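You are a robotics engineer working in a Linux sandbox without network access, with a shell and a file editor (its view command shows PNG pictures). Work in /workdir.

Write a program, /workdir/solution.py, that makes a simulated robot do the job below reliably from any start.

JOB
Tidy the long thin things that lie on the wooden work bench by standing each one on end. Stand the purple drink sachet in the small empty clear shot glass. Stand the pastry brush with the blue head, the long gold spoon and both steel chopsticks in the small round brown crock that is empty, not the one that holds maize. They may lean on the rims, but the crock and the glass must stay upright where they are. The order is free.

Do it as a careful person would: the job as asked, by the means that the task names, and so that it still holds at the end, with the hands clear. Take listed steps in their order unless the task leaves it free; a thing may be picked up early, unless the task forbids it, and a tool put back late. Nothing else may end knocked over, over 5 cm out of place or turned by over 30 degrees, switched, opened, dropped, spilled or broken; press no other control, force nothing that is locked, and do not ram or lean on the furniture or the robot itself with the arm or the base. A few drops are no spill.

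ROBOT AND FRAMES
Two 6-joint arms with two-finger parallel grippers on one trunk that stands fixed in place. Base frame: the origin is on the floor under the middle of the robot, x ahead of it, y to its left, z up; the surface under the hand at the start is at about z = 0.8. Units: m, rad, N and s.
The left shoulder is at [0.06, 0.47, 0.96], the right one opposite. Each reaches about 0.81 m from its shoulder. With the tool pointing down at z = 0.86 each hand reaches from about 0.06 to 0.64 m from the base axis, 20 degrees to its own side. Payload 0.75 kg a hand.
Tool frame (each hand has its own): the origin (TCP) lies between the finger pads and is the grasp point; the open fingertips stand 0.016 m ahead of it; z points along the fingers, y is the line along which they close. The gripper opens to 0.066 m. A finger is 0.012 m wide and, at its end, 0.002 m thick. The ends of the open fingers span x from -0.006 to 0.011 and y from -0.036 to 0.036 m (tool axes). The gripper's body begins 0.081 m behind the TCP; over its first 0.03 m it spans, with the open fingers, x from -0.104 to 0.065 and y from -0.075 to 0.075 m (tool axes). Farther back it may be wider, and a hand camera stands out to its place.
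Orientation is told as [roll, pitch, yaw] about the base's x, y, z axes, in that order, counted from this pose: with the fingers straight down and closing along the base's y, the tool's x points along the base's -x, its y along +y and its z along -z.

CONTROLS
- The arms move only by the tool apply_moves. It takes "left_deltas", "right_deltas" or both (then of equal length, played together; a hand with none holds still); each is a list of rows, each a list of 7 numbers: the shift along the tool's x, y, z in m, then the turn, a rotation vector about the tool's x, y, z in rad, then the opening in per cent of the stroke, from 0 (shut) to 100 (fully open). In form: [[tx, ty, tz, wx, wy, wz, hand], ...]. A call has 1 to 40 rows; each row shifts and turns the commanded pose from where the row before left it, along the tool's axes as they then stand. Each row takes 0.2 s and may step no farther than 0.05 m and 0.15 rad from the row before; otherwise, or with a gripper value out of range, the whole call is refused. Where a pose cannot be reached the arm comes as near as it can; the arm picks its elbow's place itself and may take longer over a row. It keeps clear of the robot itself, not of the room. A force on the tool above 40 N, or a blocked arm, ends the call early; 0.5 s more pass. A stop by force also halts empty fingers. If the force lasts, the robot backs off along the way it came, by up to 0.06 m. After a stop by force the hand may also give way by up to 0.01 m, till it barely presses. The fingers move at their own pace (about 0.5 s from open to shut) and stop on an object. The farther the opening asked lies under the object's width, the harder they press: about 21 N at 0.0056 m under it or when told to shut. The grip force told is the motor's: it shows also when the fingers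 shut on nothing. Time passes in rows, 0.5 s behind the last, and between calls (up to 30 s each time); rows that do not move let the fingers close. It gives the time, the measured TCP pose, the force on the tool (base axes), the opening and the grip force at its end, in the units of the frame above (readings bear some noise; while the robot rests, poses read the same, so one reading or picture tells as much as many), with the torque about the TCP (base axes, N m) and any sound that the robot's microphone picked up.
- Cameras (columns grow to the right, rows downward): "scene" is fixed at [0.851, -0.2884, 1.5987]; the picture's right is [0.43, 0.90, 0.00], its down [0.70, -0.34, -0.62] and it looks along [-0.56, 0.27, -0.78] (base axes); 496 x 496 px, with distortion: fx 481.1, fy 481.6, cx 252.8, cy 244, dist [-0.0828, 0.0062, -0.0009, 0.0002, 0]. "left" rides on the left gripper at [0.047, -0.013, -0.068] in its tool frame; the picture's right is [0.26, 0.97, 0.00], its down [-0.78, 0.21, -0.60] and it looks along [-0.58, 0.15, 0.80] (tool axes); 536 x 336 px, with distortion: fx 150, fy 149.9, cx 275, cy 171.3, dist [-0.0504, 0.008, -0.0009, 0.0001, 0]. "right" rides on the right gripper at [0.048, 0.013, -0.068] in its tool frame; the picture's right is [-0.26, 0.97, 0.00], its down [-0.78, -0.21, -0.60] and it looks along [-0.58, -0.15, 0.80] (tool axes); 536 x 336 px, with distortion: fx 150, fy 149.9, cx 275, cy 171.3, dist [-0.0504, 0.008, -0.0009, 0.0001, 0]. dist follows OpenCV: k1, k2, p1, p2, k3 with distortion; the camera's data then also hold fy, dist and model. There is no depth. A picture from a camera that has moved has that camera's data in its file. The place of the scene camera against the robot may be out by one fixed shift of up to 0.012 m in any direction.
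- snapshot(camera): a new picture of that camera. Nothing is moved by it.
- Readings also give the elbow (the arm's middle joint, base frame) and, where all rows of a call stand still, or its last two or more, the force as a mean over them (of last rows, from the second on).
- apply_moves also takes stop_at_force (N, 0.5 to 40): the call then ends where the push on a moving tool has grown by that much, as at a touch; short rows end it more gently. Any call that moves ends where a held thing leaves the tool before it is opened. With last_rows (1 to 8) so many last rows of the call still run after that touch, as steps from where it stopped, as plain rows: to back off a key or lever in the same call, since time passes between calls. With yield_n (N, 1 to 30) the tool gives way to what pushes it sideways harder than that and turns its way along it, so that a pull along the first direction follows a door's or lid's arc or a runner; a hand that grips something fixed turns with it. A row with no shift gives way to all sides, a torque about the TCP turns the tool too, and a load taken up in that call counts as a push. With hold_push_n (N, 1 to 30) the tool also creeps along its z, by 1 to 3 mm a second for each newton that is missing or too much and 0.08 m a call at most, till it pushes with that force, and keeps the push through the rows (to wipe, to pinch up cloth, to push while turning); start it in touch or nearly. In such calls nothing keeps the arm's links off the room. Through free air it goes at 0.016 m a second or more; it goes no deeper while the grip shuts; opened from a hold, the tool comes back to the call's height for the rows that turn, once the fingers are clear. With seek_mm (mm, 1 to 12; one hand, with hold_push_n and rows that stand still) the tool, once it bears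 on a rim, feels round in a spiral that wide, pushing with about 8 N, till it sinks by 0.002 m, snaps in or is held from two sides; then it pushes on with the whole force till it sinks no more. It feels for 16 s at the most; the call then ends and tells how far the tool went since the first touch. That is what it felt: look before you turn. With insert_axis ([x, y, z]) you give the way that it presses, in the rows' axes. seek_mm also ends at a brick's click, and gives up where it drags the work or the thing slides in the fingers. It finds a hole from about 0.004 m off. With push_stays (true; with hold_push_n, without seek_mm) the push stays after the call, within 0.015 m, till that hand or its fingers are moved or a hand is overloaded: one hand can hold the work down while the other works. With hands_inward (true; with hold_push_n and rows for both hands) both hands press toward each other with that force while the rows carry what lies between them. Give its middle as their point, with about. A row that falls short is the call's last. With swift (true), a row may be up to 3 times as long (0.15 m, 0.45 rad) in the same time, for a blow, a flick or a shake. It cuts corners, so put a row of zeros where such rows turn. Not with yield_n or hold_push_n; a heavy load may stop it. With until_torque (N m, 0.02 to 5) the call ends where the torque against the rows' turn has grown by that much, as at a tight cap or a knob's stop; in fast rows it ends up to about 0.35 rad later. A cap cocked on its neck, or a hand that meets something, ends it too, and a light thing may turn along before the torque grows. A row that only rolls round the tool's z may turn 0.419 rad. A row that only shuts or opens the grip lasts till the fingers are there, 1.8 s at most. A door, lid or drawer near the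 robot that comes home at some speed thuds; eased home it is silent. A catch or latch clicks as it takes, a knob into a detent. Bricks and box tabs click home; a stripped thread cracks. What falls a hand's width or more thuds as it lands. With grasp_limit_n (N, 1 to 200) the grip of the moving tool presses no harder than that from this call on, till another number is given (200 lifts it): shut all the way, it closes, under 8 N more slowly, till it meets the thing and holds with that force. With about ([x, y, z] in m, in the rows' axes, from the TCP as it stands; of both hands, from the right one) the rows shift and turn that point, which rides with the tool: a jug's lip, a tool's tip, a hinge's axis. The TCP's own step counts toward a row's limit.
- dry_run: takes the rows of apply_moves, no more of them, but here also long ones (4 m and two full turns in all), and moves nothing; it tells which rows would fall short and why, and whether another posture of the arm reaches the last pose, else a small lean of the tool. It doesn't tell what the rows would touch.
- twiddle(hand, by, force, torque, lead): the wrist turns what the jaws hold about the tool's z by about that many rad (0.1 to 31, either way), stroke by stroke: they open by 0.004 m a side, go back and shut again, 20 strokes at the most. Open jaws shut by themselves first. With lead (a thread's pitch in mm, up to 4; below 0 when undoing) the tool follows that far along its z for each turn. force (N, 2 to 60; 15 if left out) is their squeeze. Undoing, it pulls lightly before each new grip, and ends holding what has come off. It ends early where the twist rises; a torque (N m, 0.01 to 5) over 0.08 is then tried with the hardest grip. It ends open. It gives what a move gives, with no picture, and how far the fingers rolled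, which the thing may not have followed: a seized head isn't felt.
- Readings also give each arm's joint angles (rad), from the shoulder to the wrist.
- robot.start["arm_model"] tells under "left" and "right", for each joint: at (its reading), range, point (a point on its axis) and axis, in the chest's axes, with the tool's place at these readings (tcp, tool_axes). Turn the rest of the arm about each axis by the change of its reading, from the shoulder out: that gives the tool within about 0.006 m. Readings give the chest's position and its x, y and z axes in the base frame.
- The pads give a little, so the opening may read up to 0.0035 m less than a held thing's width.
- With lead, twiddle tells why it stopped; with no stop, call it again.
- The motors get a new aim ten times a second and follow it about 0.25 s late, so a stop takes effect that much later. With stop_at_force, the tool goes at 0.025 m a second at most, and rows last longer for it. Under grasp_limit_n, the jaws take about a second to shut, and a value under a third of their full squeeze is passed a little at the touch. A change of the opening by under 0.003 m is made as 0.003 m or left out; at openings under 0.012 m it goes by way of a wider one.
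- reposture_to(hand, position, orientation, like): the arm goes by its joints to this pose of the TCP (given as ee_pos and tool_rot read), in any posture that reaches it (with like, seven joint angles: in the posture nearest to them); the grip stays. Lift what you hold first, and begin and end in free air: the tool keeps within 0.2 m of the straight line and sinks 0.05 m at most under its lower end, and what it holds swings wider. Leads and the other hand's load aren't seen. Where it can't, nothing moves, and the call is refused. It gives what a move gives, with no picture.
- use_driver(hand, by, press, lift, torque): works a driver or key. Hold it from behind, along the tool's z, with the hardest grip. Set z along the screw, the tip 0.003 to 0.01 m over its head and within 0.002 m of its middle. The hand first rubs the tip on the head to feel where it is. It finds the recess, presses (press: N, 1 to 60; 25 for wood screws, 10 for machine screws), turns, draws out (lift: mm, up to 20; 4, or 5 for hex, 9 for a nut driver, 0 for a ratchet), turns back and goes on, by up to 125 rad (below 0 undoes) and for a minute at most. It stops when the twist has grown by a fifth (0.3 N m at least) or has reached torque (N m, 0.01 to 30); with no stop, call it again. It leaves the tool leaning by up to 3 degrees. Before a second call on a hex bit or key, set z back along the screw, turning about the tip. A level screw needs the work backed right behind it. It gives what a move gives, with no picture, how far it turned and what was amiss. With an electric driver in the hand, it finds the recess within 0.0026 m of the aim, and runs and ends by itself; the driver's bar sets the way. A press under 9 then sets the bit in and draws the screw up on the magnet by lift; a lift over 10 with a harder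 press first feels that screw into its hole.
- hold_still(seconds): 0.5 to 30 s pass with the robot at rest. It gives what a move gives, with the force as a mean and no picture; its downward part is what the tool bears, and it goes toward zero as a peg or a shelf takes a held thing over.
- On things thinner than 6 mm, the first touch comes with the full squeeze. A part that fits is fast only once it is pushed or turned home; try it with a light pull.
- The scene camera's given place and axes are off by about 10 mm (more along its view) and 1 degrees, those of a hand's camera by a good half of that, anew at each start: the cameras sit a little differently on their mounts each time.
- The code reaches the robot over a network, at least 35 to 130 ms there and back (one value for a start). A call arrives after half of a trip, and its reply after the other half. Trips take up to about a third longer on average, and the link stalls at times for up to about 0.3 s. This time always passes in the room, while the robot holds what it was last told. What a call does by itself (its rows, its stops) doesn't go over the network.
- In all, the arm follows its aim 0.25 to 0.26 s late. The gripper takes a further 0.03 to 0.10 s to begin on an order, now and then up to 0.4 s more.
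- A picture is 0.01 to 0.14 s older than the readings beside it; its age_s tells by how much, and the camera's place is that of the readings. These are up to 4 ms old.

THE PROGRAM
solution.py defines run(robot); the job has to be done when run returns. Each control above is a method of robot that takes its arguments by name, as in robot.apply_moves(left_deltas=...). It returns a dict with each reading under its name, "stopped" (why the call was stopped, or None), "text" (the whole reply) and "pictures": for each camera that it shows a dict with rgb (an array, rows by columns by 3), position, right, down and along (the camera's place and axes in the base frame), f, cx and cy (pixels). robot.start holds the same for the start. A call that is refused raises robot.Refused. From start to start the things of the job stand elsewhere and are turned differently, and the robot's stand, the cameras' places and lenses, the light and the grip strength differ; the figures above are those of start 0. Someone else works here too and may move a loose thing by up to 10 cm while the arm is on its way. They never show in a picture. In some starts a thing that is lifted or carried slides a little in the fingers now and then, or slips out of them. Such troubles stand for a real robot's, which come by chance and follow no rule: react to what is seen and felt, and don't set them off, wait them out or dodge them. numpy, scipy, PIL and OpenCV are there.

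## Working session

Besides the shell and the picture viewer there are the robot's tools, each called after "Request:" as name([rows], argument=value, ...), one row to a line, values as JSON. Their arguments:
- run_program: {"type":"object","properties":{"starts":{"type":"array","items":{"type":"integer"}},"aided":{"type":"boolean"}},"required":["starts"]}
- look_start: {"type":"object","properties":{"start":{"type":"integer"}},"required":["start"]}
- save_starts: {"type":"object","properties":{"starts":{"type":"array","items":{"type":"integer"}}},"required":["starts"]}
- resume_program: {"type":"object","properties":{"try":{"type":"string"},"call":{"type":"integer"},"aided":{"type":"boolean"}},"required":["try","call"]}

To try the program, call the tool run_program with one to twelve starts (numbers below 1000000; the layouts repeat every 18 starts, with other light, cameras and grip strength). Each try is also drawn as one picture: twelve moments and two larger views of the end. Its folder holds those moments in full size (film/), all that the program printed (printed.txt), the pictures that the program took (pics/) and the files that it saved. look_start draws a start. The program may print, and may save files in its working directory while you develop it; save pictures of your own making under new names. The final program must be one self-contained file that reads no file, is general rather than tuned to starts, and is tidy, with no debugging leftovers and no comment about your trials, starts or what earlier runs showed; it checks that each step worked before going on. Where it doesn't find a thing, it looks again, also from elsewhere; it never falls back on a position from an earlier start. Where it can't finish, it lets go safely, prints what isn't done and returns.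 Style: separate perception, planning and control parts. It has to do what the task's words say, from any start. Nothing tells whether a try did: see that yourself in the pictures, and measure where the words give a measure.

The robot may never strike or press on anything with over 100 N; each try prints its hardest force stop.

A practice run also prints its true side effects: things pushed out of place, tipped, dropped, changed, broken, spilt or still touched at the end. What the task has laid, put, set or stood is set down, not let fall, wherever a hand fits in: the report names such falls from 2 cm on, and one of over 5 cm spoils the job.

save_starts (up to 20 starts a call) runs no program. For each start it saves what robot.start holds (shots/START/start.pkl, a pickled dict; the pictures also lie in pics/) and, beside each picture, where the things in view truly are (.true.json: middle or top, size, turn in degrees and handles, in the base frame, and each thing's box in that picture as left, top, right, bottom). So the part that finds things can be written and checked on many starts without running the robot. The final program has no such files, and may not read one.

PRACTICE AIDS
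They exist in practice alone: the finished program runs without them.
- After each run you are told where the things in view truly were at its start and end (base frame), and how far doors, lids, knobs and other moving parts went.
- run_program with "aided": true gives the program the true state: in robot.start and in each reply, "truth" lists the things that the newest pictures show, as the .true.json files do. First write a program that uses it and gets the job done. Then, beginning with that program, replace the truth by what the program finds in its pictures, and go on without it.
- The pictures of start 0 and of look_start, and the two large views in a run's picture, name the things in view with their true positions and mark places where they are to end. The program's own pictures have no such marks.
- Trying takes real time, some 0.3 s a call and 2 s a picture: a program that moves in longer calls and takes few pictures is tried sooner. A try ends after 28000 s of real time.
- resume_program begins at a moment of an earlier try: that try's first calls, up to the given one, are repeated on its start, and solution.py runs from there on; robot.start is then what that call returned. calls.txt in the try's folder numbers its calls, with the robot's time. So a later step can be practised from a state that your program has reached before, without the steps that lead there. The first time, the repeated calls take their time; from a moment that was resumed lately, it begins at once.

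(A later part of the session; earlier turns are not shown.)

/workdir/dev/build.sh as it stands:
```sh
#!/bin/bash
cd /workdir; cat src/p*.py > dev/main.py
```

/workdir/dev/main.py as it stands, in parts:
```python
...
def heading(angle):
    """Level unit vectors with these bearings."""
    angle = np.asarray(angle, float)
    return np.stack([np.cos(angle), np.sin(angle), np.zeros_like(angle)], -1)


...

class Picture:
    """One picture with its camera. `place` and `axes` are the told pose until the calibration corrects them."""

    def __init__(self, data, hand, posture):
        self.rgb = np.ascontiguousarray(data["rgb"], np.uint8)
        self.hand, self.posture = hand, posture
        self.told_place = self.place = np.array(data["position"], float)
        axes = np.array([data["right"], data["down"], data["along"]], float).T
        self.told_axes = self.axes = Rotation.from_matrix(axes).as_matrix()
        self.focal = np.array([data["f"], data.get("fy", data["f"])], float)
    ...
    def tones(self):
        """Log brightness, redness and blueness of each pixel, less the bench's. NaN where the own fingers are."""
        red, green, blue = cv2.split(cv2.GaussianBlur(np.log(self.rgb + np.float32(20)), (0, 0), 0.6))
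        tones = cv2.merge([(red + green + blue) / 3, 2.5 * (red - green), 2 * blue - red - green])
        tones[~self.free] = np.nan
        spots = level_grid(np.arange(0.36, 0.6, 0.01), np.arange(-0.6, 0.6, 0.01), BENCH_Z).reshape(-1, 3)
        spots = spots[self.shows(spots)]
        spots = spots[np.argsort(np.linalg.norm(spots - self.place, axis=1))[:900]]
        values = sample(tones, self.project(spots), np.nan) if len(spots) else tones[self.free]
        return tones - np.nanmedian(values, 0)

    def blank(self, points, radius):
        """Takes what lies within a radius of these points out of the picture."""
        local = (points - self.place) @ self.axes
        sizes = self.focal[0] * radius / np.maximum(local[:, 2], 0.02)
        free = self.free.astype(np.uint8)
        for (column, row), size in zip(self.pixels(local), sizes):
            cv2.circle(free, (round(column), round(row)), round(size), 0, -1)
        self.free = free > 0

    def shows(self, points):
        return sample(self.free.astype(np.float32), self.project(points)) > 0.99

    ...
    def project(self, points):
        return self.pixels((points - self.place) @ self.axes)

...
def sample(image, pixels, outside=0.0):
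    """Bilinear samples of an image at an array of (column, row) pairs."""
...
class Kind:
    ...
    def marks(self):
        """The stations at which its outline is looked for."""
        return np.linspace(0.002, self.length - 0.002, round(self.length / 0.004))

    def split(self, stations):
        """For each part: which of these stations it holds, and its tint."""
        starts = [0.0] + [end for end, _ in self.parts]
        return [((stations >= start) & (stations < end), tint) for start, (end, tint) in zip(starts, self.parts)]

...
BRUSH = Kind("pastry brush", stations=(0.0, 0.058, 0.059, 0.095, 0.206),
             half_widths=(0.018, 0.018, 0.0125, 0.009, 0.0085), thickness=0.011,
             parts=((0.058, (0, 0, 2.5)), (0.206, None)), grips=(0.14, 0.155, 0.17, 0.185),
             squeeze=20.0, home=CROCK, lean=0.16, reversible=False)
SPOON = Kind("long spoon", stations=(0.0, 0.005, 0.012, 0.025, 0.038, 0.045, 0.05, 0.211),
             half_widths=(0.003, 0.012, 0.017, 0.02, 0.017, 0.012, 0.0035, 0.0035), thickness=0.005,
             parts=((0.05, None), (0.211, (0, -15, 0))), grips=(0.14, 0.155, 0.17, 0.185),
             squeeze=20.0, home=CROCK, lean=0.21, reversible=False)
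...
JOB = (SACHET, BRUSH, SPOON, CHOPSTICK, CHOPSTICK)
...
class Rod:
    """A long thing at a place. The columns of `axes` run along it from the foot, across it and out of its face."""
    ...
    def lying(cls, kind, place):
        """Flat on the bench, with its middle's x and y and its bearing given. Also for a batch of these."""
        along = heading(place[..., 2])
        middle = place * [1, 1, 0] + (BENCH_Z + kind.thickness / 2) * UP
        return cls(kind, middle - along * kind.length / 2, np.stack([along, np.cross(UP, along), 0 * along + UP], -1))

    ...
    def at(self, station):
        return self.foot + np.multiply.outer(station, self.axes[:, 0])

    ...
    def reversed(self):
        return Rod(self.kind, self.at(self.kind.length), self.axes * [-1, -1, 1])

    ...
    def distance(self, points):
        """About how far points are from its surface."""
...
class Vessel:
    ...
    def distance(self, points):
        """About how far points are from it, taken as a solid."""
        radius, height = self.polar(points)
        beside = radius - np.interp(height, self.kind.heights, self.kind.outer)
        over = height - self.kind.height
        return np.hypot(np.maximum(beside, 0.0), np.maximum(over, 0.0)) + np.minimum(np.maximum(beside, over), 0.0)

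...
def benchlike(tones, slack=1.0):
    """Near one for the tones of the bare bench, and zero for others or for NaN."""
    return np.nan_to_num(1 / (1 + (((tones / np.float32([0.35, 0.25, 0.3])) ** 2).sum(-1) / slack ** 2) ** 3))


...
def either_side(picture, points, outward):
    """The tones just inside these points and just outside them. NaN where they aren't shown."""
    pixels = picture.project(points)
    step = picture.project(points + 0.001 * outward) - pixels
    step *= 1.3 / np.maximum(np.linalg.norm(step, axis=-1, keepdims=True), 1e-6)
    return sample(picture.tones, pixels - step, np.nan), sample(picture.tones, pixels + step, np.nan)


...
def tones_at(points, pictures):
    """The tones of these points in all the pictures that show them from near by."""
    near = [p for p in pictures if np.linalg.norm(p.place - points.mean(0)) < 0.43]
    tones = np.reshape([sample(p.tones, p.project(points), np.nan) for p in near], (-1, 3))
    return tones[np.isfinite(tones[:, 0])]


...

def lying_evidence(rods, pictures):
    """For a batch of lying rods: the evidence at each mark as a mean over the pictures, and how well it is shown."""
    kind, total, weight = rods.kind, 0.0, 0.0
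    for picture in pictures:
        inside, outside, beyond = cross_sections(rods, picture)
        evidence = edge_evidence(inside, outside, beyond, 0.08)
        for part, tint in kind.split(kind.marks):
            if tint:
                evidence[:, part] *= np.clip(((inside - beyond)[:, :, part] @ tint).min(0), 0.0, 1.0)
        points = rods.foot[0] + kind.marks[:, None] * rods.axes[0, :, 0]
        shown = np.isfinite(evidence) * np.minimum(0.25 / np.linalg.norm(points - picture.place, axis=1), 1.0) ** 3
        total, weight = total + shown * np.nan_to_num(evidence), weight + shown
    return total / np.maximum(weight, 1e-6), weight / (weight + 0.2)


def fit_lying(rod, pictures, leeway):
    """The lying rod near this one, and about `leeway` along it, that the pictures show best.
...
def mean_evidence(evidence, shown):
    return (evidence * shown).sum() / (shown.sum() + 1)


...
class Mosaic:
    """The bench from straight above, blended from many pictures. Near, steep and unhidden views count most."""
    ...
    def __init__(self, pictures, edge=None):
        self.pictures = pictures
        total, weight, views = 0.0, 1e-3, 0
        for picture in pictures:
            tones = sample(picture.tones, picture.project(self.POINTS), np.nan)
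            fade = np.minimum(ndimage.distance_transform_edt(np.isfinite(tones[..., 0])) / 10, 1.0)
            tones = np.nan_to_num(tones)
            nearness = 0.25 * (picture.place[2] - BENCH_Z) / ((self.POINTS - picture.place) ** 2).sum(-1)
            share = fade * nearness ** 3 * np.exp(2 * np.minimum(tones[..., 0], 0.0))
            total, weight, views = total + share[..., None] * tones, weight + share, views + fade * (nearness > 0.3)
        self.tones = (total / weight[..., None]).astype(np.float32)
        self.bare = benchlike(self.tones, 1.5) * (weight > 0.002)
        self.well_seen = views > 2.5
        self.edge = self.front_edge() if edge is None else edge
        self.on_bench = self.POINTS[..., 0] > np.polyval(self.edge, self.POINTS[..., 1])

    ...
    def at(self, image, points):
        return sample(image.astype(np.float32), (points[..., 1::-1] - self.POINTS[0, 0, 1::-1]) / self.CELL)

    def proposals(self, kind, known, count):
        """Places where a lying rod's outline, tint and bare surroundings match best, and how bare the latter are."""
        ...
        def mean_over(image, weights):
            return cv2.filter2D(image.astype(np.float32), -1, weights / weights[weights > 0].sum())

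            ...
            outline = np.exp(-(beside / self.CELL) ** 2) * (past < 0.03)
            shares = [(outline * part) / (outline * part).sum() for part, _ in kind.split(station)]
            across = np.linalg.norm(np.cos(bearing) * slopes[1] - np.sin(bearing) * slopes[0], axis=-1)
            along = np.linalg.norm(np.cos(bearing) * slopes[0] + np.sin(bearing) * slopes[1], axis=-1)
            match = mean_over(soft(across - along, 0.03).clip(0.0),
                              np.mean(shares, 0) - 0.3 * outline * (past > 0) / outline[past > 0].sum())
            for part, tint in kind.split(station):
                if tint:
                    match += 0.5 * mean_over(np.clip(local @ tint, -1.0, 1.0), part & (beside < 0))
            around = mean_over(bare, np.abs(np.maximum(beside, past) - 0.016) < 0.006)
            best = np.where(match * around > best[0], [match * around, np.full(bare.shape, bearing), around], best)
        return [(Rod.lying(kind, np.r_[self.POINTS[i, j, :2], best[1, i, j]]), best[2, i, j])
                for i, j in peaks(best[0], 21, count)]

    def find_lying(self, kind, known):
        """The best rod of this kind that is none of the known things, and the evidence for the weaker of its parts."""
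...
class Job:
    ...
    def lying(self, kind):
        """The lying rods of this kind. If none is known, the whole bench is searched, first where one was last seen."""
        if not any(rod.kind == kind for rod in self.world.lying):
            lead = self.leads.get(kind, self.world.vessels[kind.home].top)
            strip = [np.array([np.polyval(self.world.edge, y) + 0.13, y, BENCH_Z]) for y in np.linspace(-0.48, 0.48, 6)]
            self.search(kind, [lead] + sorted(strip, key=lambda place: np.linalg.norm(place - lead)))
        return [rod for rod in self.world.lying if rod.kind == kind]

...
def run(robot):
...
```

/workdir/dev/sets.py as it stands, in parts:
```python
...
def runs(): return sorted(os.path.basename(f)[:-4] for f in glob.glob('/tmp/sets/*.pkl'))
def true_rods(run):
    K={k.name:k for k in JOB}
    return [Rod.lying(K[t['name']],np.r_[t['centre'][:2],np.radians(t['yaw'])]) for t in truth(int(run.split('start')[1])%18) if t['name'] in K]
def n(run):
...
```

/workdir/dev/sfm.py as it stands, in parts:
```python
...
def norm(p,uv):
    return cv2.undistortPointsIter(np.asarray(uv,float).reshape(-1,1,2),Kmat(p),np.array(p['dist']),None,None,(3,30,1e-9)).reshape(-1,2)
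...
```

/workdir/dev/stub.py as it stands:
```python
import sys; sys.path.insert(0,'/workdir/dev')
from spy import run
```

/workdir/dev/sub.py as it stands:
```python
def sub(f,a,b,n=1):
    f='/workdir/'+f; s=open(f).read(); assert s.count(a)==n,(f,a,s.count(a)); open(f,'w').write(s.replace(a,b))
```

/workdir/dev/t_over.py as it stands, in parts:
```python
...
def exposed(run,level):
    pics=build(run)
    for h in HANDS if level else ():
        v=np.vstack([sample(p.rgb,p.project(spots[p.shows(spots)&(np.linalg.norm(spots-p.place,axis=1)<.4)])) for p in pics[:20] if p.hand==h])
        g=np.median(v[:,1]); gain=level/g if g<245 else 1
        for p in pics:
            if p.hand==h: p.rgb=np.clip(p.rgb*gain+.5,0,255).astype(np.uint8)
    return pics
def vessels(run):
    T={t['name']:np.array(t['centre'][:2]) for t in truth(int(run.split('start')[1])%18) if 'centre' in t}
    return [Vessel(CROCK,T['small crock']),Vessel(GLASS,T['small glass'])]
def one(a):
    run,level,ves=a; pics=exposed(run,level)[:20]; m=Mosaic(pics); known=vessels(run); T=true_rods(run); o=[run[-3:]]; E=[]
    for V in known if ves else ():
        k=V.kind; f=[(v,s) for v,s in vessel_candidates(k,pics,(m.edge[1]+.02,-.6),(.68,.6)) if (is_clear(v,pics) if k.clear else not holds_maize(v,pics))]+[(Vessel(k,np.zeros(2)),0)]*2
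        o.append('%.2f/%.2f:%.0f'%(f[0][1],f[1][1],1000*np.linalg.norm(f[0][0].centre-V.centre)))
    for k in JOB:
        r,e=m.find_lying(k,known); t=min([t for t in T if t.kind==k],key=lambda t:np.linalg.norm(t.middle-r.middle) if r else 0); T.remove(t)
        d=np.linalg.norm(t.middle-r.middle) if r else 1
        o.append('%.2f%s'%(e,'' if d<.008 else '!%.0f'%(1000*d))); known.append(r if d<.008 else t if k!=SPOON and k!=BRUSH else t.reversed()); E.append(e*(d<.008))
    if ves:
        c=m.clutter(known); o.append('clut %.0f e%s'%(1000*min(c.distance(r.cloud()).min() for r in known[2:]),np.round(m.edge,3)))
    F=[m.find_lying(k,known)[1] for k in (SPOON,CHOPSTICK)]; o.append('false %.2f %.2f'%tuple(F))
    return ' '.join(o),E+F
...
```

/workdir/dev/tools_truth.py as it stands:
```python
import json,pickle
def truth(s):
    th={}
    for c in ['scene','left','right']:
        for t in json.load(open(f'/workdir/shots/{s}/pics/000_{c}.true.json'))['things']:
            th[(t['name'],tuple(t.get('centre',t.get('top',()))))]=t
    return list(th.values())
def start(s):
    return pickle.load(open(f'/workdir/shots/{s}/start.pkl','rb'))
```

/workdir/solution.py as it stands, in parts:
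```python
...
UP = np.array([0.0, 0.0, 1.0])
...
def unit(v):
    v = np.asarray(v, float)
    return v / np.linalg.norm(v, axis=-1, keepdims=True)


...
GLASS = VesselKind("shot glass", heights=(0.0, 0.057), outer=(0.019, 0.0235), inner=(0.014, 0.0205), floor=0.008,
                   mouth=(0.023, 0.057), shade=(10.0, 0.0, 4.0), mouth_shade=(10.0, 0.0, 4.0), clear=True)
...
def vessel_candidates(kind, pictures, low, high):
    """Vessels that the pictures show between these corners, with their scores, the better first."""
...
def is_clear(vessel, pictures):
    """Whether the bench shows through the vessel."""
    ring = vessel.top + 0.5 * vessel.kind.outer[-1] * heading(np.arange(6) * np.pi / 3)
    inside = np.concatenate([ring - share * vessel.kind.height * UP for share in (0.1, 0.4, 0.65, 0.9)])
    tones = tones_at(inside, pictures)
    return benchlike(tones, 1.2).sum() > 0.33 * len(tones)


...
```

```bash
cd /workdir/dev; cp main.py base.py; python - <<'EOF'
from sub import sub
sub('src/p2_cam.py','''        red, green, blue = cv2.split(cv2.GaussianBlur(np.log(self.rgb + np.float32(20)), (0, 0), 0.6))
''','''        red, green, blue = cv2.split(cv2.GaussianBlur(np.log(unclipped(self.rgb) + 20), (0, 0), 0.6))
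''')
sub('src/p2_cam.py','''class Picture:
''','''def clipping(values):
    """Zero for colour values well under full scale, and one for those that are cut off at it."""
    return np.clip((values - np.float32(244)) / 8, 0.0, 1.0)


def unclipped(rgb):
    """A picture whose cut-off red and green are made up as they would be on pale wood. White stays white."""
    red, green, blue = cv2.split(rgb.astype(np.float32))
    green += clipping(green) * (1 - clipping(blue)) * np.maximum(1.33 * blue - green, 0.0)
    red += clipping(red) * (1 - clipping(blue)) * np.maximum(1.12 * green - red, 0.0)
    return cv2.merge([red, green, blue])


class Picture:
''')
sub('src/p2_cam.py','''    def blank(self''','''    def glare(self, points):
        """One where red is cut off at these points, so that their redness is unknown, and zero where it isn't."""
        return clipping(sample(self.rgb, self.project(points))[..., 0])

    def blank(self''')
sub('src/p4_see.py','''def lying_evidence(''','''def tinted(steps, tint, glare):
    """From -1 to 1: how well steps in tone agree with a tint. One that lies in the redness may hide in glare."""
    return np.clip(steps @ tint, (1.8 * glare if tint[1] else 0.0) - 1.0, 1.0)


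def lying_evidence(''')
sub('src/p4_see.py','''        for part, tint in kind.split(kind.marks):
            if tint:
                evidence[:, part] *= np.clip(((inside - beyond)[:, :, part] @ tint).min(0), 0.0, 1.0)
        points = rods.foot[0] + kind.marks[:, None] * rods.axes[0, :, 0]
''','''        points = rods.foot[0] + kind.marks[:, None] * rods.axes[0, :, 0]
        for part, tint in kind.split(kind.marks):
            if tint:
                evidence[:, part] *= tinted(inside - beyond, tint, picture.glare(points)).min(0).clip(0.0)[:, part]
''')
sub('src/p4_see.py',"total, weight, views = 0.0, 1e-3, 0\n","total, glare, weight, views = 0.0, 0.0, 1e-3, 0\n")
sub('src/p4_see.py','''        self.tones = (total / weight[..., None]).astype(np.float32)
''','''            glare = glare + share * picture.glare(self.POINTS)
        self.tones, self.glare = (total / weight[..., None]).astype(np.float32), glare / weight
''')
sub('src/p4_see.py',"mean_over(np.clip(local @ tint, -1.0, 1.0), part","mean_over(tinted(local, tint, self.glare), part")
sub('dev/t_over.py',"""'' if d<.008 else '!%.0f'%(1000*d))); known.append(r if d<.008 else t if k!=SPOON and k!=BRUSH else t.reversed()); E.append(e*(d<.008))""","""'' if d<.015 else '!%.0f'%(1000*d))); known.append(r if d<.022 else t if k!=SPOON and k!=BRUSH else t.reversed()); E.append(e*(d<.022))""")
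sub('dev/sets.py',"""    return [Rod.lying(K[t['name']],np.r_[t['centre'][:2],np.radians(t['yaw'])]) for t in truth(int(run.split('start')[1])%18) if t['name'] in K]""",
"""    R=[Rod.lying(K[t['name']],np.r_[t['centre'][:2],np.radians(t['yaw'])]) for t in truth(int(run.split('start')[1])%18) if t['name'] in K]
    return [r for i,r in enumerate(R) if all(np.linalg.norm(r.middle-q.middle)>.005 for q in R[:i])]""")
EOF
sh build.sh; export OMP_NUM_THREADS=1; time python t_over.py v 270
```

```text
101 0.51/0.13:4 0.29/0.11:5 0.54 0.48 0.42 0.56 0.46 clut 9 e[0.009 0.305] false 0.24 0.15
102 0.50/0.10:4 0.26/0.12:5 0.45 0.45 0.43 0.64 0.26 clut 10 e[-0.006  0.302] false 0.21 0.16
103 0.45/0.09:7 0.25/0.12:4 0.51 0.48 0.40 0.71 0.69 clut 0 e[0.011 0.307] false 0.26 0.19
104 0.50/0.10:7 0.23/0.12:6 0.52 0.51 0.39 0.44!18 0.34 clut 3 e[0.006 0.299] false 0.26 0.16
105 0.51/0.11:2 0.32/0.15:2 0.44 0.41 0.53 0.48 0.47 clut 0 e[0.004 0.303] false 0.25 0.15
106 0.45/0.12:1 0.20/0.13:4 0.36 0.44 0.39 0.53 0.49 clut 15 e[-0.002  0.307] false 0.23 0.19
293 0.51/0.13:4 0.23/0.14:5 0.35 0.49 0.44 0.68 0.58 clut 0 e[-0.005  0.358] false 0.25 0.16
296 0.54/0.12:2 0.33/0.11:1 0.48 0.43 0.44 0.59 0.56 clut 15 e[-0.002  0.355] false 0.31 0.20
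297 0.50/0.12:2 0.27/0.12:4 0.48 0.38 0.45 0.61 0.56 clut 0 e[-0.001  0.355] false 0.26 0.21
302 0.56/0.13:7 0.25/0.13:6 0.55 0.36 0.41 0.68 0.60 clut 0 e[0.009 0.301] false 0.24 0.21
294 0.46/0.14:4 0.26/0.14:2 0.45 0.42 0.36 0.58 0.43 clut 5 e[0.002 0.299] false 0.29 0.16
298 0.55/0.14:2 0.25/0.00:1 0.43 0.39 0.41 0.57 0.49 clut 15 e[-0.001  0.304] false 0.34 0.20
300 0.53/0.11:4 0.30/0.11:4 0.44 0.41 0.38 0.57 0.46 clut 9 e[-0.006  0.302] false 0.29 0.18
303 0.53/0.12:2 0.31/0.13:4 0.57 0.46 0.54 0.55 0.51 clut 3 e[0.002 0.302] false 0.27 0.16
304 0.49/0.14:4 0.28/0.00:5 0.43 0.38 0.39 0.46 0.27 clut 9 e[-0.001  0.307] false 0.25 0.10
305 0.52/0.13:2 0.28/0.12:1 0.57 0.47 0.45 0.60 0.58 clut 0 e[-0.007  0.305] false 0.24 0.17
306 0.53/0.12:4 0.35/0.13:3 0.46 0.54 0.42 0.64 0.63 clut 3 e[0.001 0.309] false 0.35 0.18
307 0.45/0.13:9 0.30/0.14:9 0.43 0.40 0.44 0.54 0.53 clut 9 e[0.002 0.313] false 0.34 0.18
308 0.51/0.12:4 0.27/0.14:6 0.61 0.43 0.44 0.62 0.41 clut 9 e[0.009 0.303] false 0.27 0.18
309 0.45/0.14:4 0.30/0.10:5 0.50 0.37 0.51 0.63 0.54 clut 16 e[0.011 0.306] false 0.29 0.21
310 0.54/0.15:2 0.36/0.11:3 0.53 0.47 0.48 0.61 0.47 clut 3 e[-0.001  0.306] false 0.27 0.18
311 0.54/0.15:5 0.19/0.12:7 0.53 0.53 0.43 0.70 0.60 clut 9 e[-0.007  0.359] false 0.38 0.25
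316 0.51/0.10:1 0.31/0.15:1 0.53 0.46 0.51 0.57 0.53 clut 14 e[-0.     0.304] false 0.21 0.18
270 min [0.352 0.362 0.364 0.44  0.259] 3rd [0.427 0.376 0.387 0.478 0.335] med [0.479 0.436 0.433 0.585 0.51 ] false [0.379 0.254]
real	8m15.156s
user	15m36.553s
sys	0m3.624s
```

```bash
cd /workdir/dev; cat > t_false.py <<'EOF'
from t_over import *
def one(a):
    run,level=a; pics=exposed(run,level)[:20]; m=Mosaic(pics); known=vessels(run)
    for k in JOB: known.append(m.find_lying(k,known)[0])
    o=[]
    for kn in ([k for k in known if k.kind!=SPOON],known):
        F=[]
        for pr,around in m.proposals(SPOON,kn,6):
            r,e,s=fit_lying(pr,m.pictures,.012); ev=[mean_evidence(e[p],s[p]) for p,_ in SPOON.split(SPOON.marks)]
            if all(np.mean(t.distance(r.at(SPOON.marks))<.003)<.4 for t in kn): F.append((around*min(ev),around,ev,r))
        f=max(F,key=lambda f:f[0]); o.append('%.2f a%.2f %s %s'%(f[0],f[1],np.round(f[2],2),np.round(f[3].place,2)))
    print(run[-3:],*o); rod=f[3]
    near=sorted(pics,key=lambda p:-p.shows(rod.at(SPOON.marks)).mean()/np.linalg.norm(p.place-rod.middle)**3)[:4]
    S,A=np.meshgrid(np.arange(-.03,.24,.001),np.arange(-.04,.04,.001)); G=rod.foot+S[...,None]*rod.axes[:,0]+A[...,None]*rod.axes[:,1]
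    return np.hstack([sample(p.rgb,p.project(G)) for p in near])
if __name__=='__main__':
    with mp.Pool(2) as p: R=p.map(one,[(r,int(sys.argv[1])) for r in runs() if r[-3:] in sys.argv[2:]],1)
    cv2.imwrite('../pics/false1.png',np.vstack(R)[...,::-1])
EOF
export OMP_NUM_THREADS=1; time python t_false.py 270 296 298 306 307 311 309
```

```text
296 0.44 a0.96 [0.46 0.58] [ 0.5   0.46 -0.64] 0.31 a0.90 [0.37 0.35] [ 0.57 -0.57  1.53]
306 0.42 a0.99 [0.43 0.45] [ 0.44  0.21 -3.04] 0.35 a0.97 [0.39 0.35] [0.52 0.48 1.63]
311 0.43 a0.96 [0.45 0.57] [ 0.42  0.42 -1.11] 0.38 a0.90 [0.42 0.48] [ 0.57  0.07 -1.56]
298 0.41 a0.97 [0.42 0.52] [0.48 0.45 2.86] 0.34 a0.90 [0.38 0.51] [ 0.51 -0.05  1.54]
307 0.44 a1.00 [0.44 0.59] [ 0.42  0.35 -2.34] 0.34 a0.91 [0.37 0.47] [ 0.52 -0.02  1.56]
309 0.51 a0.99 [0.51 0.67] [ 0.46  0.34 -2.2 ] 0.29 a0.97 [0.35 0.29] [ 0.54  0.16 -1.53]
real	1m52.841s
user	3m31.868s
sys	0m8.890s
```

View /workdir/pics/false1.png

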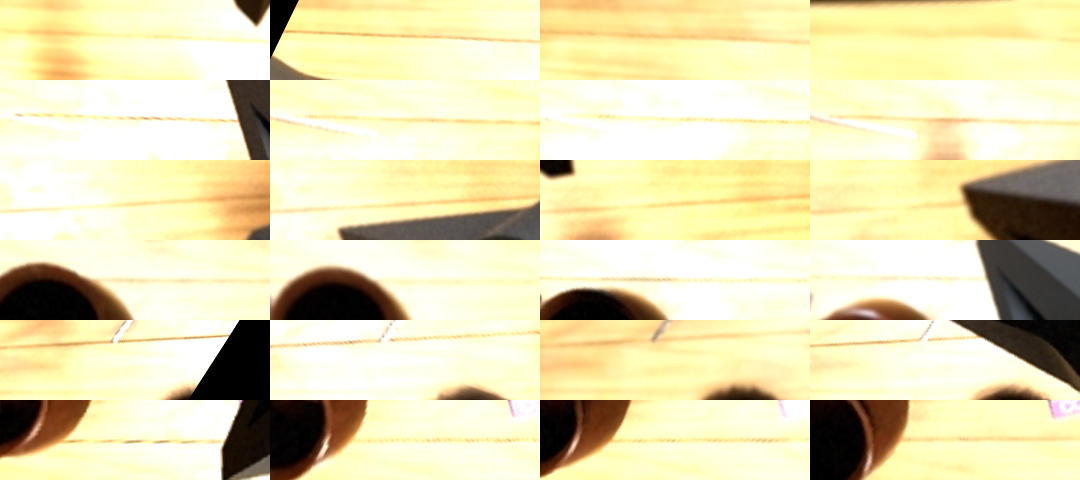

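```bash
cd /workdir/dev; python - <<'EOF'
from sub import sub
sub('src/p2_cam.py','''made up as they would be on pale wood. White stays white."""''','''made up as they would be on wood, but so that white stays paler."""''')
sub('src/p2_cam.py','''    green += clipping(green) * (1 - clipping(blue)) * np.maximum(1.33 * blue - green, 0.0)
    red += clipping(red) * (1 - clipping(blue)) * np.maximum(1.12 * green - red, 0.0)
''','''    green += clipping(green) * np.clip(1.33 * blue - green, 0.0, 45.0)
    red += clipping(red) * np.clip(1.12 * green - red, 0.0, 70.0)
''')
EOF
sh build.sh; export OMP_NUM_THREADS=1; time python t_false.py 270 296 298 306 307 311 309; cp stub.py ../solution.py; cat opts.json
```

```text
{}
real	1m59.333s
user	3m42.758s
sys	0m11.295s
```

Request:
run_program(starts=[308,8,1048,1040,1049,14], aided=true)

```text
start 308: the program ran to its end; ended at 396 s after 176 calls; force stops 0; side effects: none; picture: runs/023_start308/film.png
truly, at the start (base frame, m): drink sachet middle [0.395, -0.147, 0.804], turned -95.0 degrees; shot top [0.52, -0.118, 0.808], turned 60.0 degrees; pastry brush middle [0.43, -0.38, 0.806], turned -21.0 degrees; long spoon middle [0.423, 0.409, 0.802], turned -35.0 degrees; steel chopstick middle [0.45, -0.23, 0.802], turned -180.0 degrees; steel chopstick middle [0.38, 0.234, 0.802], turned 3.0 degrees; small crock middle [0.468, 0.061, 0.851], turned -18.0 degrees; small glass middle [0.521, -0.117, 0.828], turned 60.0 degrees; stone mortar middle [0.665, -0.22, 0.843], turned 90.0 degrees; garlic clove middle [0.604, -0.375, 0.81], turned 90.0 degrees; rice wine bowl middle [0.63, 0.142, 0.823], turned 90.0 degrees; side dish plate middle [0.62, -0.375, 0.81], turned 90.0 degrees; garlic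 clove middle [0.628, -0.375, 0.81], turned 90.0 degrees; tea cup middle [0.675, -0.08, 0.833], turned 90.0 degrees; steel cup middle [0.655, 0.01, 0.839], turned 90.0 degrees; wooden pestle middle [0.715, -0.335, 0.895], turned 90.0 degrees
truly, at the end (base frame, m): drink sachet middle [0.537, -0.122, 0.867], turned -10.0 degrees; shot top [0.521, -0.118, 0.808], turned 60.0 degrees; pastry brush middle [0.5, 0.072, 0.907], turned -159.0 degrees; crock top [0.468, 0.061, 0.805], turned -18.0 degrees; long spoon middle [0.432, 0.07, 0.908], turned -17.0 degrees; steel chopstick middle [0.463, 0.025, 0.916], turned -109.0 degrees; steel chopstick middle [0.464, 0.096, 0.917], turned -70.0 degrees; garlic clove middle [0.604, -0.375, 0.81], turned 90.0 degrees; side dish plate middle [0.62, -0.375, 0.81], turned 90.0 degrees
truly, parts that move: hand vacuum power button slides from 0 (shut) to 2 (open) mm: -0 at the start, -0 to -0 on the way, -0 at the end
cal 1 cr0.50/0.12 gl0.28/0.16 sa0.54 br0.50 sp0.40 ch0.61 ch0.42
[45] sache r+1 t0 s90 l15 b0 w0 A0.54 g19.8 H0.80,2 H0.84,3 S0.72,20deg
[66] brush r-1 t10 s140 l9 b0 w20 A0.61 g15.8 H0.62,1 H0.79,1 S0.72,15deg
[91] spoon l+1 t0 s140 l12 b165 w180 A0.69 g7.0 H0.65,3 H0.66,3 H0.68,3 S0.65,16deg
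[116] chops r+1 t0 s140 l4 b-90 w160 A0.57 g4.7 H0.74,1 H0.61,3 S0.54,8deg
[138] chops l-1 t0 s185 l4 b90 w160 A0.77 g4.7 H0.72,0 H0.67,1 S0.66,6deg br0.04 sp0.18 ch0.14 sa0.09Done: each thing was seen to stand in its vessel.
cpu 73

start 8: the program ran to its end; ended at 461 s after 203 calls; force stops 0; side effects: none; picture: runs/023_start8/film.png
truly, at the start (base frame, m): drink sachet middle [0.518, -0.139, 0.804], turned 172.0 degrees; shot top [0.583, 0.01, 0.808], turned -8.0 degrees; pastry brush middle [0.483, -0.284, 0.806], turned 160.0 degrees; long spoon middle [0.502, 0.462, 0.802], turned 144.0 degrees; steel chopstick middle [0.488, -0.165, 0.802], turned 0.0 degrees; steel chopstick middle [0.51, 0.3, 0.802], turned -180.0 degrees; small crock middle [0.443, 0.029, 0.851], turned -128.0 degrees; small glass middle [0.584, 0.01, 0.828], turned -8.0 degrees; rice wine bowl middle [0.68, 0.192, 0.823], turned 90.0 degrees; soybean measuring cup middle [0.685, 0.32, 0.85], turned -90.0 degrees; stone mortar middle [0.715, -0.17, 0.843], turned 90.0 degrees; tea cup middle [0.725, -0.03, 0.833], turned 90.0 degrees; steel cup middle [0.705, 0.06, 0.839], turned 90.0 degrees; garlic clove middle [0.654, -0.325, 0.81], turned 90.0 degrees; side dish plate middle [0.67, -0.325, 0.81], turned 90.0 degrees
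truly, at the end (base frame, m): drink sachet middle [0.588, 0.026, 0.867], turned 76.0 degrees; shot top [0.583, 0.01, 0.808], turned -8.0 degrees; pastry brush middle [0.443, -0.004, 0.908], turned 89.0 degrees; crock top [0.443, 0.029, 0.805], turned -128.0 degrees; long spoon middle [0.452, 0.063, 0.909], turned -103.0 degrees; steel chopstick middle [0.408, 0.034, 0.916], turned 12.0 degrees; steel chopstick middle [0.477, 0.018, 0.916], turned -18.0 degrees
cal 1 cr0.49/0.11 gl0.31/0.21 sa0.50 br0.42 sp0.50 ch0.53 ch0.37
[45] sache r+1 t0 s110 l15 b75 w0 A0.59 g20.1 H0.57,3 H0.57,3 H0.64,5 S0.76,25deg
[70] brush r+1 t-15 s140 l9 b-90 w180 A0.60 g16.0 H0.65,6 H0.62,5 H0.76,2 S0.75,9deg
[96] spoon l-1 t20 s140 l12 b75 w180 A0.52 g7.1 H0.52,2 H0.56,1 S0.58,12deg
[119] chops r-1 t10 s140 l4 b165 w160 A0.59 g4.8 H0.76,0 H0.69,2 S0.79,6deg
[143] chops l-1 t40 s200 l4 b-15 w40 A0.83 g4.8 H0.51,5 H0.53,3 H0.64,4 S0.31,7deg br0.07 sp0.40 sp0.26 sp0.23 sp0.15 ch0.12 sa0.10Done: each thing was seen to stand in its vessel.
cpu 98

start 1048: the program ran to its end; ended at 456 s after 205 calls; force stops 0; side effects: none; picture: runs/023_start1048/film.png
truly, at the start (base frame, m): drink sachet middle [0.37, -0.136, 0.804], turned 114.0 degrees; shot top [0.462, -0.184, 0.808], turned 152.0 degrees; pastry brush middle [0.407, -0.395, 0.806], turned -33.0 degrees; long spoon middle [0.366, 0.426, 0.802], turned 51.0 degrees; steel chopstick middle [0.408, -0.278, 0.802], turned 3.0 degrees; steel chopstick middle [0.387, 0.186, 0.802], turned -2.0 degrees; small crock middle [0.463, 0.076, 0.851], turned 60.0 degrees; small glass middle [0.461, -0.183, 0.828], turned 152.0 degrees; rice wine bowl middle [0.63, 0.142, 0.823], turned 90.0 degrees; soybean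 measuring cup middle [0.635, 0.27, 0.85], turned -90.0 degrees; steel cup middle [0.655, 0.01, 0.839], turned 90.0 degrees; tea cup middle [0.675, -0.08, 0.833], turned 90.0 degrees
truly, at the end (base frame, m): drink sachet middle [0.477, -0.193, 0.867], turned 146.0 degrees; shot top [0.462, -0.184, 0.808], turned 152.0 degrees; pastry brush middle [0.495, 0.086, 0.907], turned -159.0 degrees; crock top [0.463, 0.076, 0.805], turned 60.0 degrees; long spoon middle [0.427, 0.068, 0.908], turned 24.0 degrees; steel chopstick middle [0.461, 0.04, 0.917], turned 84.0 degrees; steel chopstick middle [0.462, 0.113, 0.916], turned -91.0 degrees; garlic clove middle [0.604, -0.375, 0.81], turned 90.0 degrees
truly, parts that move: hand vacuum power button slides from 0 (shut) to 2 (open) mm: -0 at the start, -0 to -0 on the way, -0 at the end
cal 1 cr0.49/0.12 gl0.30/0.15 sa0.54 br0.52 sp0.44 ch0.53 ch0.53
[45] sache r+1 t0 s90 l15 b-30 w0 A0.49 g20.1 H0.81,2 H0.75,4 S0.69,22deg
[65] brush r-1 t10 s140 l9 b0 w20 A0.60 g15.6Setback with the pastry brush: a move was stopped (stopped in row 5 (right hand): the held thing left the tool; the commanded pose is now the measured one).
 br0.41
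[89] brush r-1 t10 s140 l9 b0 w20 A0.58 g16.0 H0.64,19 H0.66,19 H0.74,19 S0.72,15deg
[116] spoon l-1 t20 s140 l12 b180 w180 A0.54 g7.1 H0.59,2 H0.55,2 S0.68,13deg
[138] chops r+1 t0 s155 l4 b-90 w160 A0.56 g4.8 H0.65,4 H0.68,4 H0.64,9 S0.59,7deg
[166] chops l+1 t0 s170 l4 b90 w160 A0.53 g4.8 H0.51,1 H0.44,5 S0.69,7deg br0.18 sp0.22 ch0.21 sa0.18Done: each thing was seen to stand in its vessel.
cpu 84

start 1040: the program ran to its end; ended at 400 s after 185 calls; force stops 0; side effects: none; picture: runs/023_start1040/film.png
truly, at the start (base frame, m): drink sachet middle [0.466, -0.197, 0.804], turned -55.0 degrees; pastry brush middle [0.401, -0.421, 0.806], turned 39.0 degrees; long spoon middle [0.5, 0.359, 0.802], turned -9.0 degrees; steel chopstick middle [0.45, -0.28, 0.802], turned -180.0 degrees; steel chopstick middle [0.46, 0.117, 0.802], turned -44.0 degrees; small crock middle [0.453, -0.044, 0.851], turned -13.0 degrees; rice wine bowl middle [0.63, 0.092, 0.823], turned 90.0 degrees; garlic clove middle [0.604, -0.425, 0.81], turned 90.0 degrees; stone mortar middle [0.665, -0.27, 0.843], turned 90.0 degrees; soybean measuring cup middle [0.635, 0.22, 0.85], turned -90.0 degrees; side dish plate middle [0.62, -0.425, 0.81], turned 90.0 degrees; small glass middle [0.577, -0.108, 0.828], turned -170.0 degrees; garlic clove middle [0.628, -0.425, 0.81], turned 90.0 degrees; wooden pestle middle [0.715, -0.385, 0.895], turned 90.0 degrees; steel cup middle [0.655, -0.04, 0.839], turned 90.0 degrees; tea cup middle [0.675, -0.13, 0.833], turned 90.0 degrees
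truly, at the end (base frame, m): drink sachet middle [0.585, -0.091, 0.867], turned 60.0 degrees; shot top [0.577, -0.106, 0.808], turned -169.0 degrees; pastry brush middle [0.484, -0.031, 0.907], turned -165.0 degrees; crock top [0.453, -0.044, 0.805], turned -13.0 degrees; long spoon middle [0.417, -0.041, 0.908], turned -5.0 degrees; steel chopstick middle [0.447, -0.082, 0.917], turned -83.0 degrees; steel chopstick middle [0.451, -0.009, 0.917], turned -98.0 degrees; garlic clove middle [0.604, -0.425, 0.81], turned 90.0 degrees; side dish plate middle [0.62, -0.425, 0.81], turned 90.0 degrees; garlic clove middle [0.628, -0.425, 0.81], turned 90.0 degrees
truly, parts that move: hand vacuum power button slides from 0 (shut) to 2 (open) mm: -0 at the start, -0 to -0 on the way, -0 at the end
cal 1 cr0.45/0.11 gl0.25/0.16 sa0.54 br0.49 sp0.47 ch0.63 ch0.46
[45] sache r-1 t0 s110 l15 b75 w21 A0.46 g19.9 H0.68,1 H0.71,10 S0.66,24deg
[69] brush r+1 t0 s185 l9 b15 w0 A0.57 g16.8 H0.63,1 H0.71,1 S0.66,19deg
[93] spoon l-1 t10 s170 l12 b180 w180 A0.55 g7.0 H0.58,11 H0.55,12 H0.66,11 S0.59,14deg
[120] chops r+1 t-15 s155 l4 b-105 w160 A0.59 g4.5 H0.82,4 H0.84,4 H0.70,4 S0.73,7deg
[145] chops l-1 t0 s200 l4 b90 w160 A0.69 g4.5 H0.68,2 H0.68,2 S0.67,3deg br0.13 sp0.26 ch0.25 sa0.07Done: each thing was seen to stand in its vessel.
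cpu 72

start 1049: the program ran to its end; ended at 525 s after 229 calls; force stops 0; side effects: none; picture: runs/023_start1049/film.png
truly, at the start (base frame, m): drink sachet middle [0.516, -0.102, 0.804], turned -105.0 degrees; shot top [0.628, 0.072, 0.808], turned -92.0 degrees; pastry brush middle [0.49, -0.256, 0.806], turned -17.0 degrees; long spoon middle [0.413, 0.423, 0.802], turned 116.0 degrees; steel chopstick middle [0.5, -0.18, 0.802], turned -180.0 degrees; steel chopstick middle [0.444, 0.271, 0.802], turned -12.0 degrees; small crock middle [0.495, 0.146, 0.851], turned -103.0 degrees; small glass middle [0.628, 0.071, 0.828], turned -92.0 degrees; stone mortar middle [0.715, -0.17, 0.843], turned 90.0 degrees; steel cup middle [0.705, 0.06, 0.839], turned 90.0 degrees; tea cup middle [0.725, -0.03, 0.833], turned 90.0 degrees
truly, at the end (base frame, m): drink sachet middle [0.614, 0.064, 0.868], turned -150.0 degrees; shot top [0.628, 0.072, 0.808], turned -92.0 degrees; pastry brush middle [0.528, 0.141, 0.907], turned 171.0 degrees; crock top [0.495, 0.146, 0.805], turned -103.0 degrees; long spoon middle [0.46, 0.146, 0.909], turned 4.0 degrees; steel chopstick middle [0.484, 0.11, 0.917], turned -104.0 degrees; steel chopstick middle [0.495, 0.182, 0.917], turned -89.0 degrees
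truly, parts that move: hand vacuum power button slides from 0 (shut) to 2 (open) mm: -0 at the start, -0 to -0 on the way, -0 at the end
cal 1 cr0.44/0.11 gl0.21/0.16 gl0.17/0.15 gl0.17/0.15 gl0.15/0.14 sa0.46 br0.49 sp0.49 ch0.62 ch0.39
[63] sache r+1 t20 s110 l15 b-150 w180 A0.60 g20.1 H0.75,11 H0.71,9 H0.66,13 S0.60,23deg
[90] brush r+1 t0 s140 l9 b-105 w180 A0.60 g16.0Setback with the pastry brush: a move was stopped (stopped in row 11 (right hand): the held thing left the tool; the commanded pose is now the measured one).
 br0.44
[115] brush l-1 t40 s185 l9 b-15 w0 A0.48 g16.9 H0.60,2 H0.56,1 S0.63,14deg
[141] spoon l+1 t10 s140 l12 b180 w180 A0.55 g7.0 H0.68,13 H0.67,13 H0.60,7 S0.60,12deg
[167] chops l+1 t0 s155 l4 b90 w160 A0.47 g4.6 H0.63,2 H0.41,13 S0.40,6deg
[190] chops r-1 t0 s170 l4 b-105 w180 A0.58 g4.7 H0.73,1 H0.67,2 S0.64,6deg br0.00 sp0.27 ch0.09 sa0.10Done: each thing was seen to stand in its vessel.
cpu 100

start 14: the program ran to its end; ended at 411 s after 184 calls; force stops 0; side effects: none; picture: runs/023_start14/film.png
truly, at the start (base frame, m): drink sachet middle [0.466, -0.197, 0.804], turned -55.0 degrees; shot top [0.578, -0.108, 0.808], turned -170.0 degrees; pastry brush middle [0.401, -0.421, 0.806], turned 39.0 degrees; long spoon middle [0.5, 0.359, 0.802], turned -9.0 degrees; steel chopstick middle [0.45, -0.28, 0.802], turned -180.0 degrees; steel chopstick middle [0.46, 0.117, 0.802], turned -44.0 degrees; small crock middle [0.453, -0.044, 0.851], turned -13.0 degrees; small glass middle [0.577, -0.108, 0.828], turned -170.0 degrees; rice wine bowl middle [0.63, 0.092, 0.823], turned 90.0 degrees; soybean measuring cup middle [0.635, 0.22, 0.85], turned -90.0 degrees
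truly, at the end (base frame, m): drink sachet middle [0.586, -0.093, 0.867], turned 60.0 degrees; shot top [0.578, -0.108, 0.808], turned -170.0 degrees; pastry brush middle [0.485, -0.036, 0.907], turned -168.0 degrees; crock top [0.453, -0.044, 0.805], turned -13.0 degrees; long spoon middle [0.417, -0.041, 0.908], turned 2.0 degrees; steel chopstick middle [0.448, -0.078, 0.897], turned -97.0 degrees; steel chopstick middle [0.446, -0.009, 0.917], turned -99.0 degrees; garlic clove middle [0.604, -0.425, 0.81], turned 90.0 degrees; side dish plate middle [0.62, -0.425, 0.81], turned 90.0 degrees; hand vacuum middle [0.536, 0.75, 0.821], turned -180.0 degrees; garlic clove middle [0.628, -0.425, 0.81], turned 90.0 degrees
truly, parts that move: hand vacuum power button slides from 0 (shut) to 2 (open) mm: -0 at the start, -0 to -0 on the way, -0 at the end
cal 1 cr0.49/0.12 gl0.27/0.13 sa0.55 br0.52 sp0.45 ch0.64 ch0.57
[45] sache r-1 t10 s90 l15 b75 w21 A0.48 g19.8 H0.53,15 H0.56,16 H0.57,9 S0.54,18deg
[70] brush r+1 t0 s185 l9 b15 w0 A0.67 g17.0 H0.69,25 H0.65,25 H0.74,24 S0.68,16deg
[98] spoon l-1 t10 s170 l12 b180 w180 A0.63 g7.0 H0.55,3 H0.55,6 H0.70,3 S0.69,14deg
[124] chops r+1 t-15 s155 l4 b-105 w160 A0.64 g4.6 H0.71,1 H0.66,3 S0.66,33deg
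[146] chops l-1 t0 s185 l4 b105 w160 A0.71 g4.6 H0.86,2 H0.73,2 S0.72,5deg br0.07 sp0.22 ch0.20 sa0.14Done: each thing was seen to stand in its vessel.
cpu 75
```

```bash
cd /workdir/dev; cp solution_018.py ../solution.py; export OMP_NUM_THREADS=1; python sets.py 023; cat > t_fg.py <<'EOF'
from t_over import *
def one(a):
    run,level=a; pics=exposed(run,level)[:20]; V=vessels(run)[1]
    f=[(v,s) for v,s in vessel_candidates(GLASS,pics,(.32 if V.centre[0]<.58 else .37,-.6),(.68,.6)) if is_clear(v,pics)][:3]
    rows=[]; o=[run[9:]]
    for v,s in f:
        o.append('%.2f%s%s'%(s,np.round(v.centre,2),'T'*int(np.linalg.norm(v.centre-V.centre)<.015)))
    for v,s in f[:2]:
        c=v.top-.028*UP; near=sorted([p for p in pics if p.shows(c[None])[0]],key=lambda p:np.linalg.norm(p.place-c))[:6]
        for p in near:
            d=unit(c-p.place); a=unit(np.cross(d,UP)); b=np.cross(d,a); X,Y=np.meshgrid(*[np.linspace(-.06,.06,100)]*2)
            rows.append(sample(p.rgb,p.project(c+X[...,None]*a+Y[...,None]*b)))
        rows+=[np.zeros((100,100,3),np.uint8)]*(6-len(near))
    return ' '.join(o),np.hstack(rows+[np.zeros((100,100,3),np.uint8)]*(12-len(rows)))
if __name__=='__main__':
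    with mp.Pool(2) as p: R=p.map(one,[(r,int(sys.argv[1])) for r in runs() if r.startswith(sys.argv[2])],1)
    print('\n'.join(r[0] for r in R)); cv2.imwrite('../pics/false2.png',np.vstack([r[1] for r in R])[...,::-1])
EOF
python t_fg.py 0 023
```

```text
[('023_start1040', 53), ('023_start1048', 58), ('023_start1049', 67), ('023_start14', 54), ('023_start308', 52), ('023_start8', 63)]
1040 0.25[ 0.57 -0.11]T 0.16[ 0.62 -0.11] 0.14[ 0.66 -0.14]
1048 0.30[ 0.46 -0.18]T 0.13[0.61 0.27] 0.09[ 0.37 -0.4 ]
1049 0.21[0.63 0.07]T 0.14[0.67 0.32] 0.09[0.38 0.49]
14 0.27[ 0.57 -0.11]T 0.12[0.61 0.22] 0.11[ 0.54 -0.09]
308 0.28[ 0.52 -0.12]T 0.13[0.62 0.26] 0.11[ 0.52 -0.38]
8 0.31[0.58 0.01]T 0.15[0.67 0.31] 0.12[0.54 0.01]
```

View /workdir/pics/false2.png

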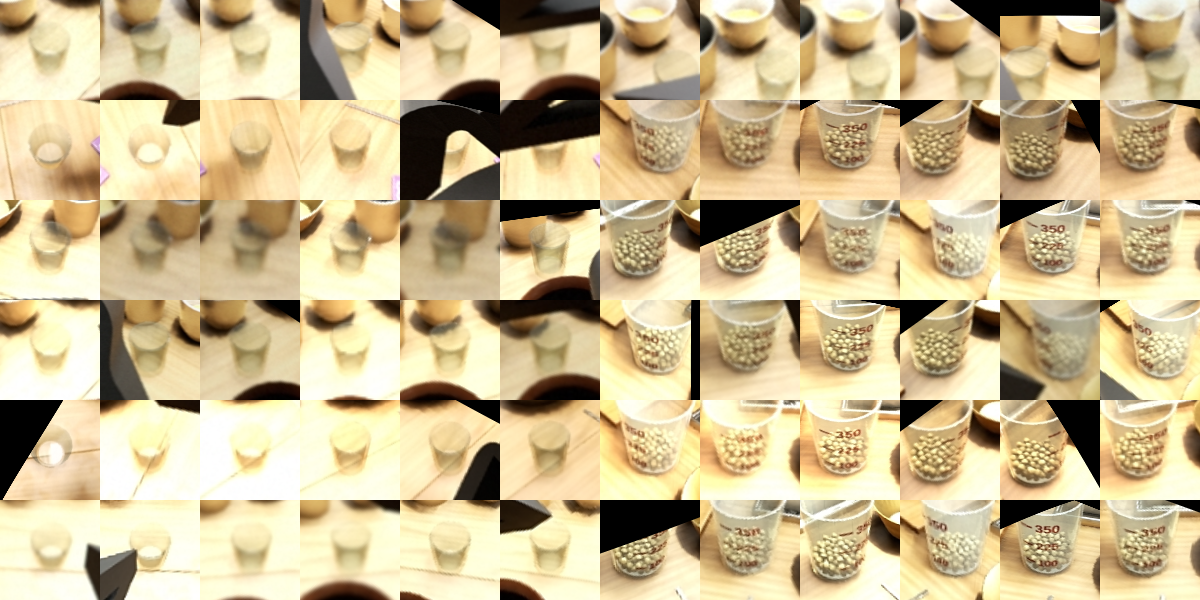

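```bash
cd /workdir/dev; export OMP_NUM_THREADS=1; cat > t_fg2.py <<'EOF'
from t_over import *
def one(a):
    run,level,cnt=a; pics=exposed(run,level)[:cnt]; V=vessels(run)[1]; out=[]
    for v,s in vessel_candidates(GLASS,pics,(.32,-.6),(.68,.6)):
        ring=v.top+0.5*v.kind.outer[-1]*heading(np.arange(6)*np.pi/3)
        inside=np.concatenate([ring-share*v.kind.height*UP for share in (0.1,0.4,0.65,0.9)]); t=tones_at(inside,pics)
        near=[p for p in pics if np.linalg.norm(p.place-inside.mean(0))<.43]; steps=[]
        for p in near:
            a,b=either_side(p,inside,inside-inside.mean(0)); steps+=list(np.linalg.norm(a-b,axis=-1))
        out.append((run[9:],np.linalg.norm(v.centre-V.centre)<.015,s,benchlike(t,1.2).mean(),np.nanmedian(steps) if steps else np.nan,*v.centre))
    return out
if __name__=='__main__':
    with mp.Pool(2) as p: R=sum(p.map(one,[(r,0,20) for r in runs()]+[('023_start1049',0,29),('018_start311',270,20)],1),[])
    pickle.dump(R,open('/tmp/fg2.pkl','wb'))
    f=lambda r:'%s s%.2f c%.2f r%.3f'%(r[0],*r[2:5])
    T=[r for r in R if r[1]]; print(len(T)); print('low',*map(f,sorted(T,key=lambda r:r[2])[:6]),sep=' | '); print('rough',*map(f,sorted(T,key=lambda r:-r[4])[:6]),sep=' | '); print('unclear',*map(f,sorted(T,key=lambda r:r[3])[:4]),sep=' | ')
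    for r in sorted([r for r in R if not r[1] and r[3]>.33],key=lambda r:-r[2])[:24]: print(f(r),np.round(r[5:],2))
EOF
time python t_fg2.py 2>&1 | grep -v -i warn
```

```text
31
low | 1049 s0.15 c0.43 r0.099 | 311 s0.18 c0.44 r0.104 | 293 s0.20 c0.55 r0.105 | 311 s0.21 c0.52 r0.104 | 1049 s0.21 c0.58 r0.081 | 103 s0.24 c0.64 r0.080
rough | 293 s0.20 c0.55 r0.105 | 311 s0.18 c0.44 r0.104 | 311 s0.21 c0.52 r0.104 | 1049 s0.15 c0.43 r0.099 | 303 s0.29 c0.65 r0.095 | 101 s0.28 c0.66 r0.093
unclear | 1049 s0.15 c0.43 r0.099 | 311 s0.18 c0.44 r0.104 | 298 s0.27 c0.50 r0.090 | 311 s0.21 c0.52 r0.104
1040 s0.16 c0.33 r0.112 [ 0.62 -0.11]
8 s0.15 c0.46 r0.251 [0.67 0.31]
316 s0.14 c0.45 r0.175 [0.61 0.32]
1040 s0.14 c0.39 r0.105 [ 0.66 -0.14]
1048 s0.13 c0.49 r0.164 [0.61 0.27]
308 s0.13 c0.49 r0.157 [0.62 0.26]
308 s0.13 c0.59 r0.089 [0.69 0.24]
304 s0.13 c0.40 r0.163 [0.61 0.23]
106 s0.13 c0.55 r0.156 [0.62 0.21]
308 s0.13 c0.50 r0.149 [0.62 0.26]
1040 s0.13 c0.34 r0.114 [0.62 0.04]
311 s0.12 c0.44 r0.212 [0.67 0.31]
302 s0.12 c0.44 r0.089 [0.63 0.1 ]
8 s0.12 c0.91 r0.046 [0.54 0.01]
105 s0.12 c0.38 r0.184 [0.61 0.28]
293 s0.12 c0.44 r0.216 [0.67 0.31]
1049 s0.12 c0.42 r0.191 [0.65 0.34]
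1040 s0.12 c0.59 r0.137 [0.61 0.21]
14 s0.12 c0.49 r0.173 [0.61 0.22]
294 s0.11 c0.44 r0.144 [0.61 0.22]
1049 s0.11 c0.47 r0.157 [0.67 0.32]
105 s0.11 c0.73 r0.161 [0.45 0.5 ]
306 s0.11 c0.38 r0.147 [0.62 0.26]
101 s0.11 c0.36 r0.190 [0.6  0.22]
real	1m11.158s
user	2m17.500s
sys	0m1.140s
```

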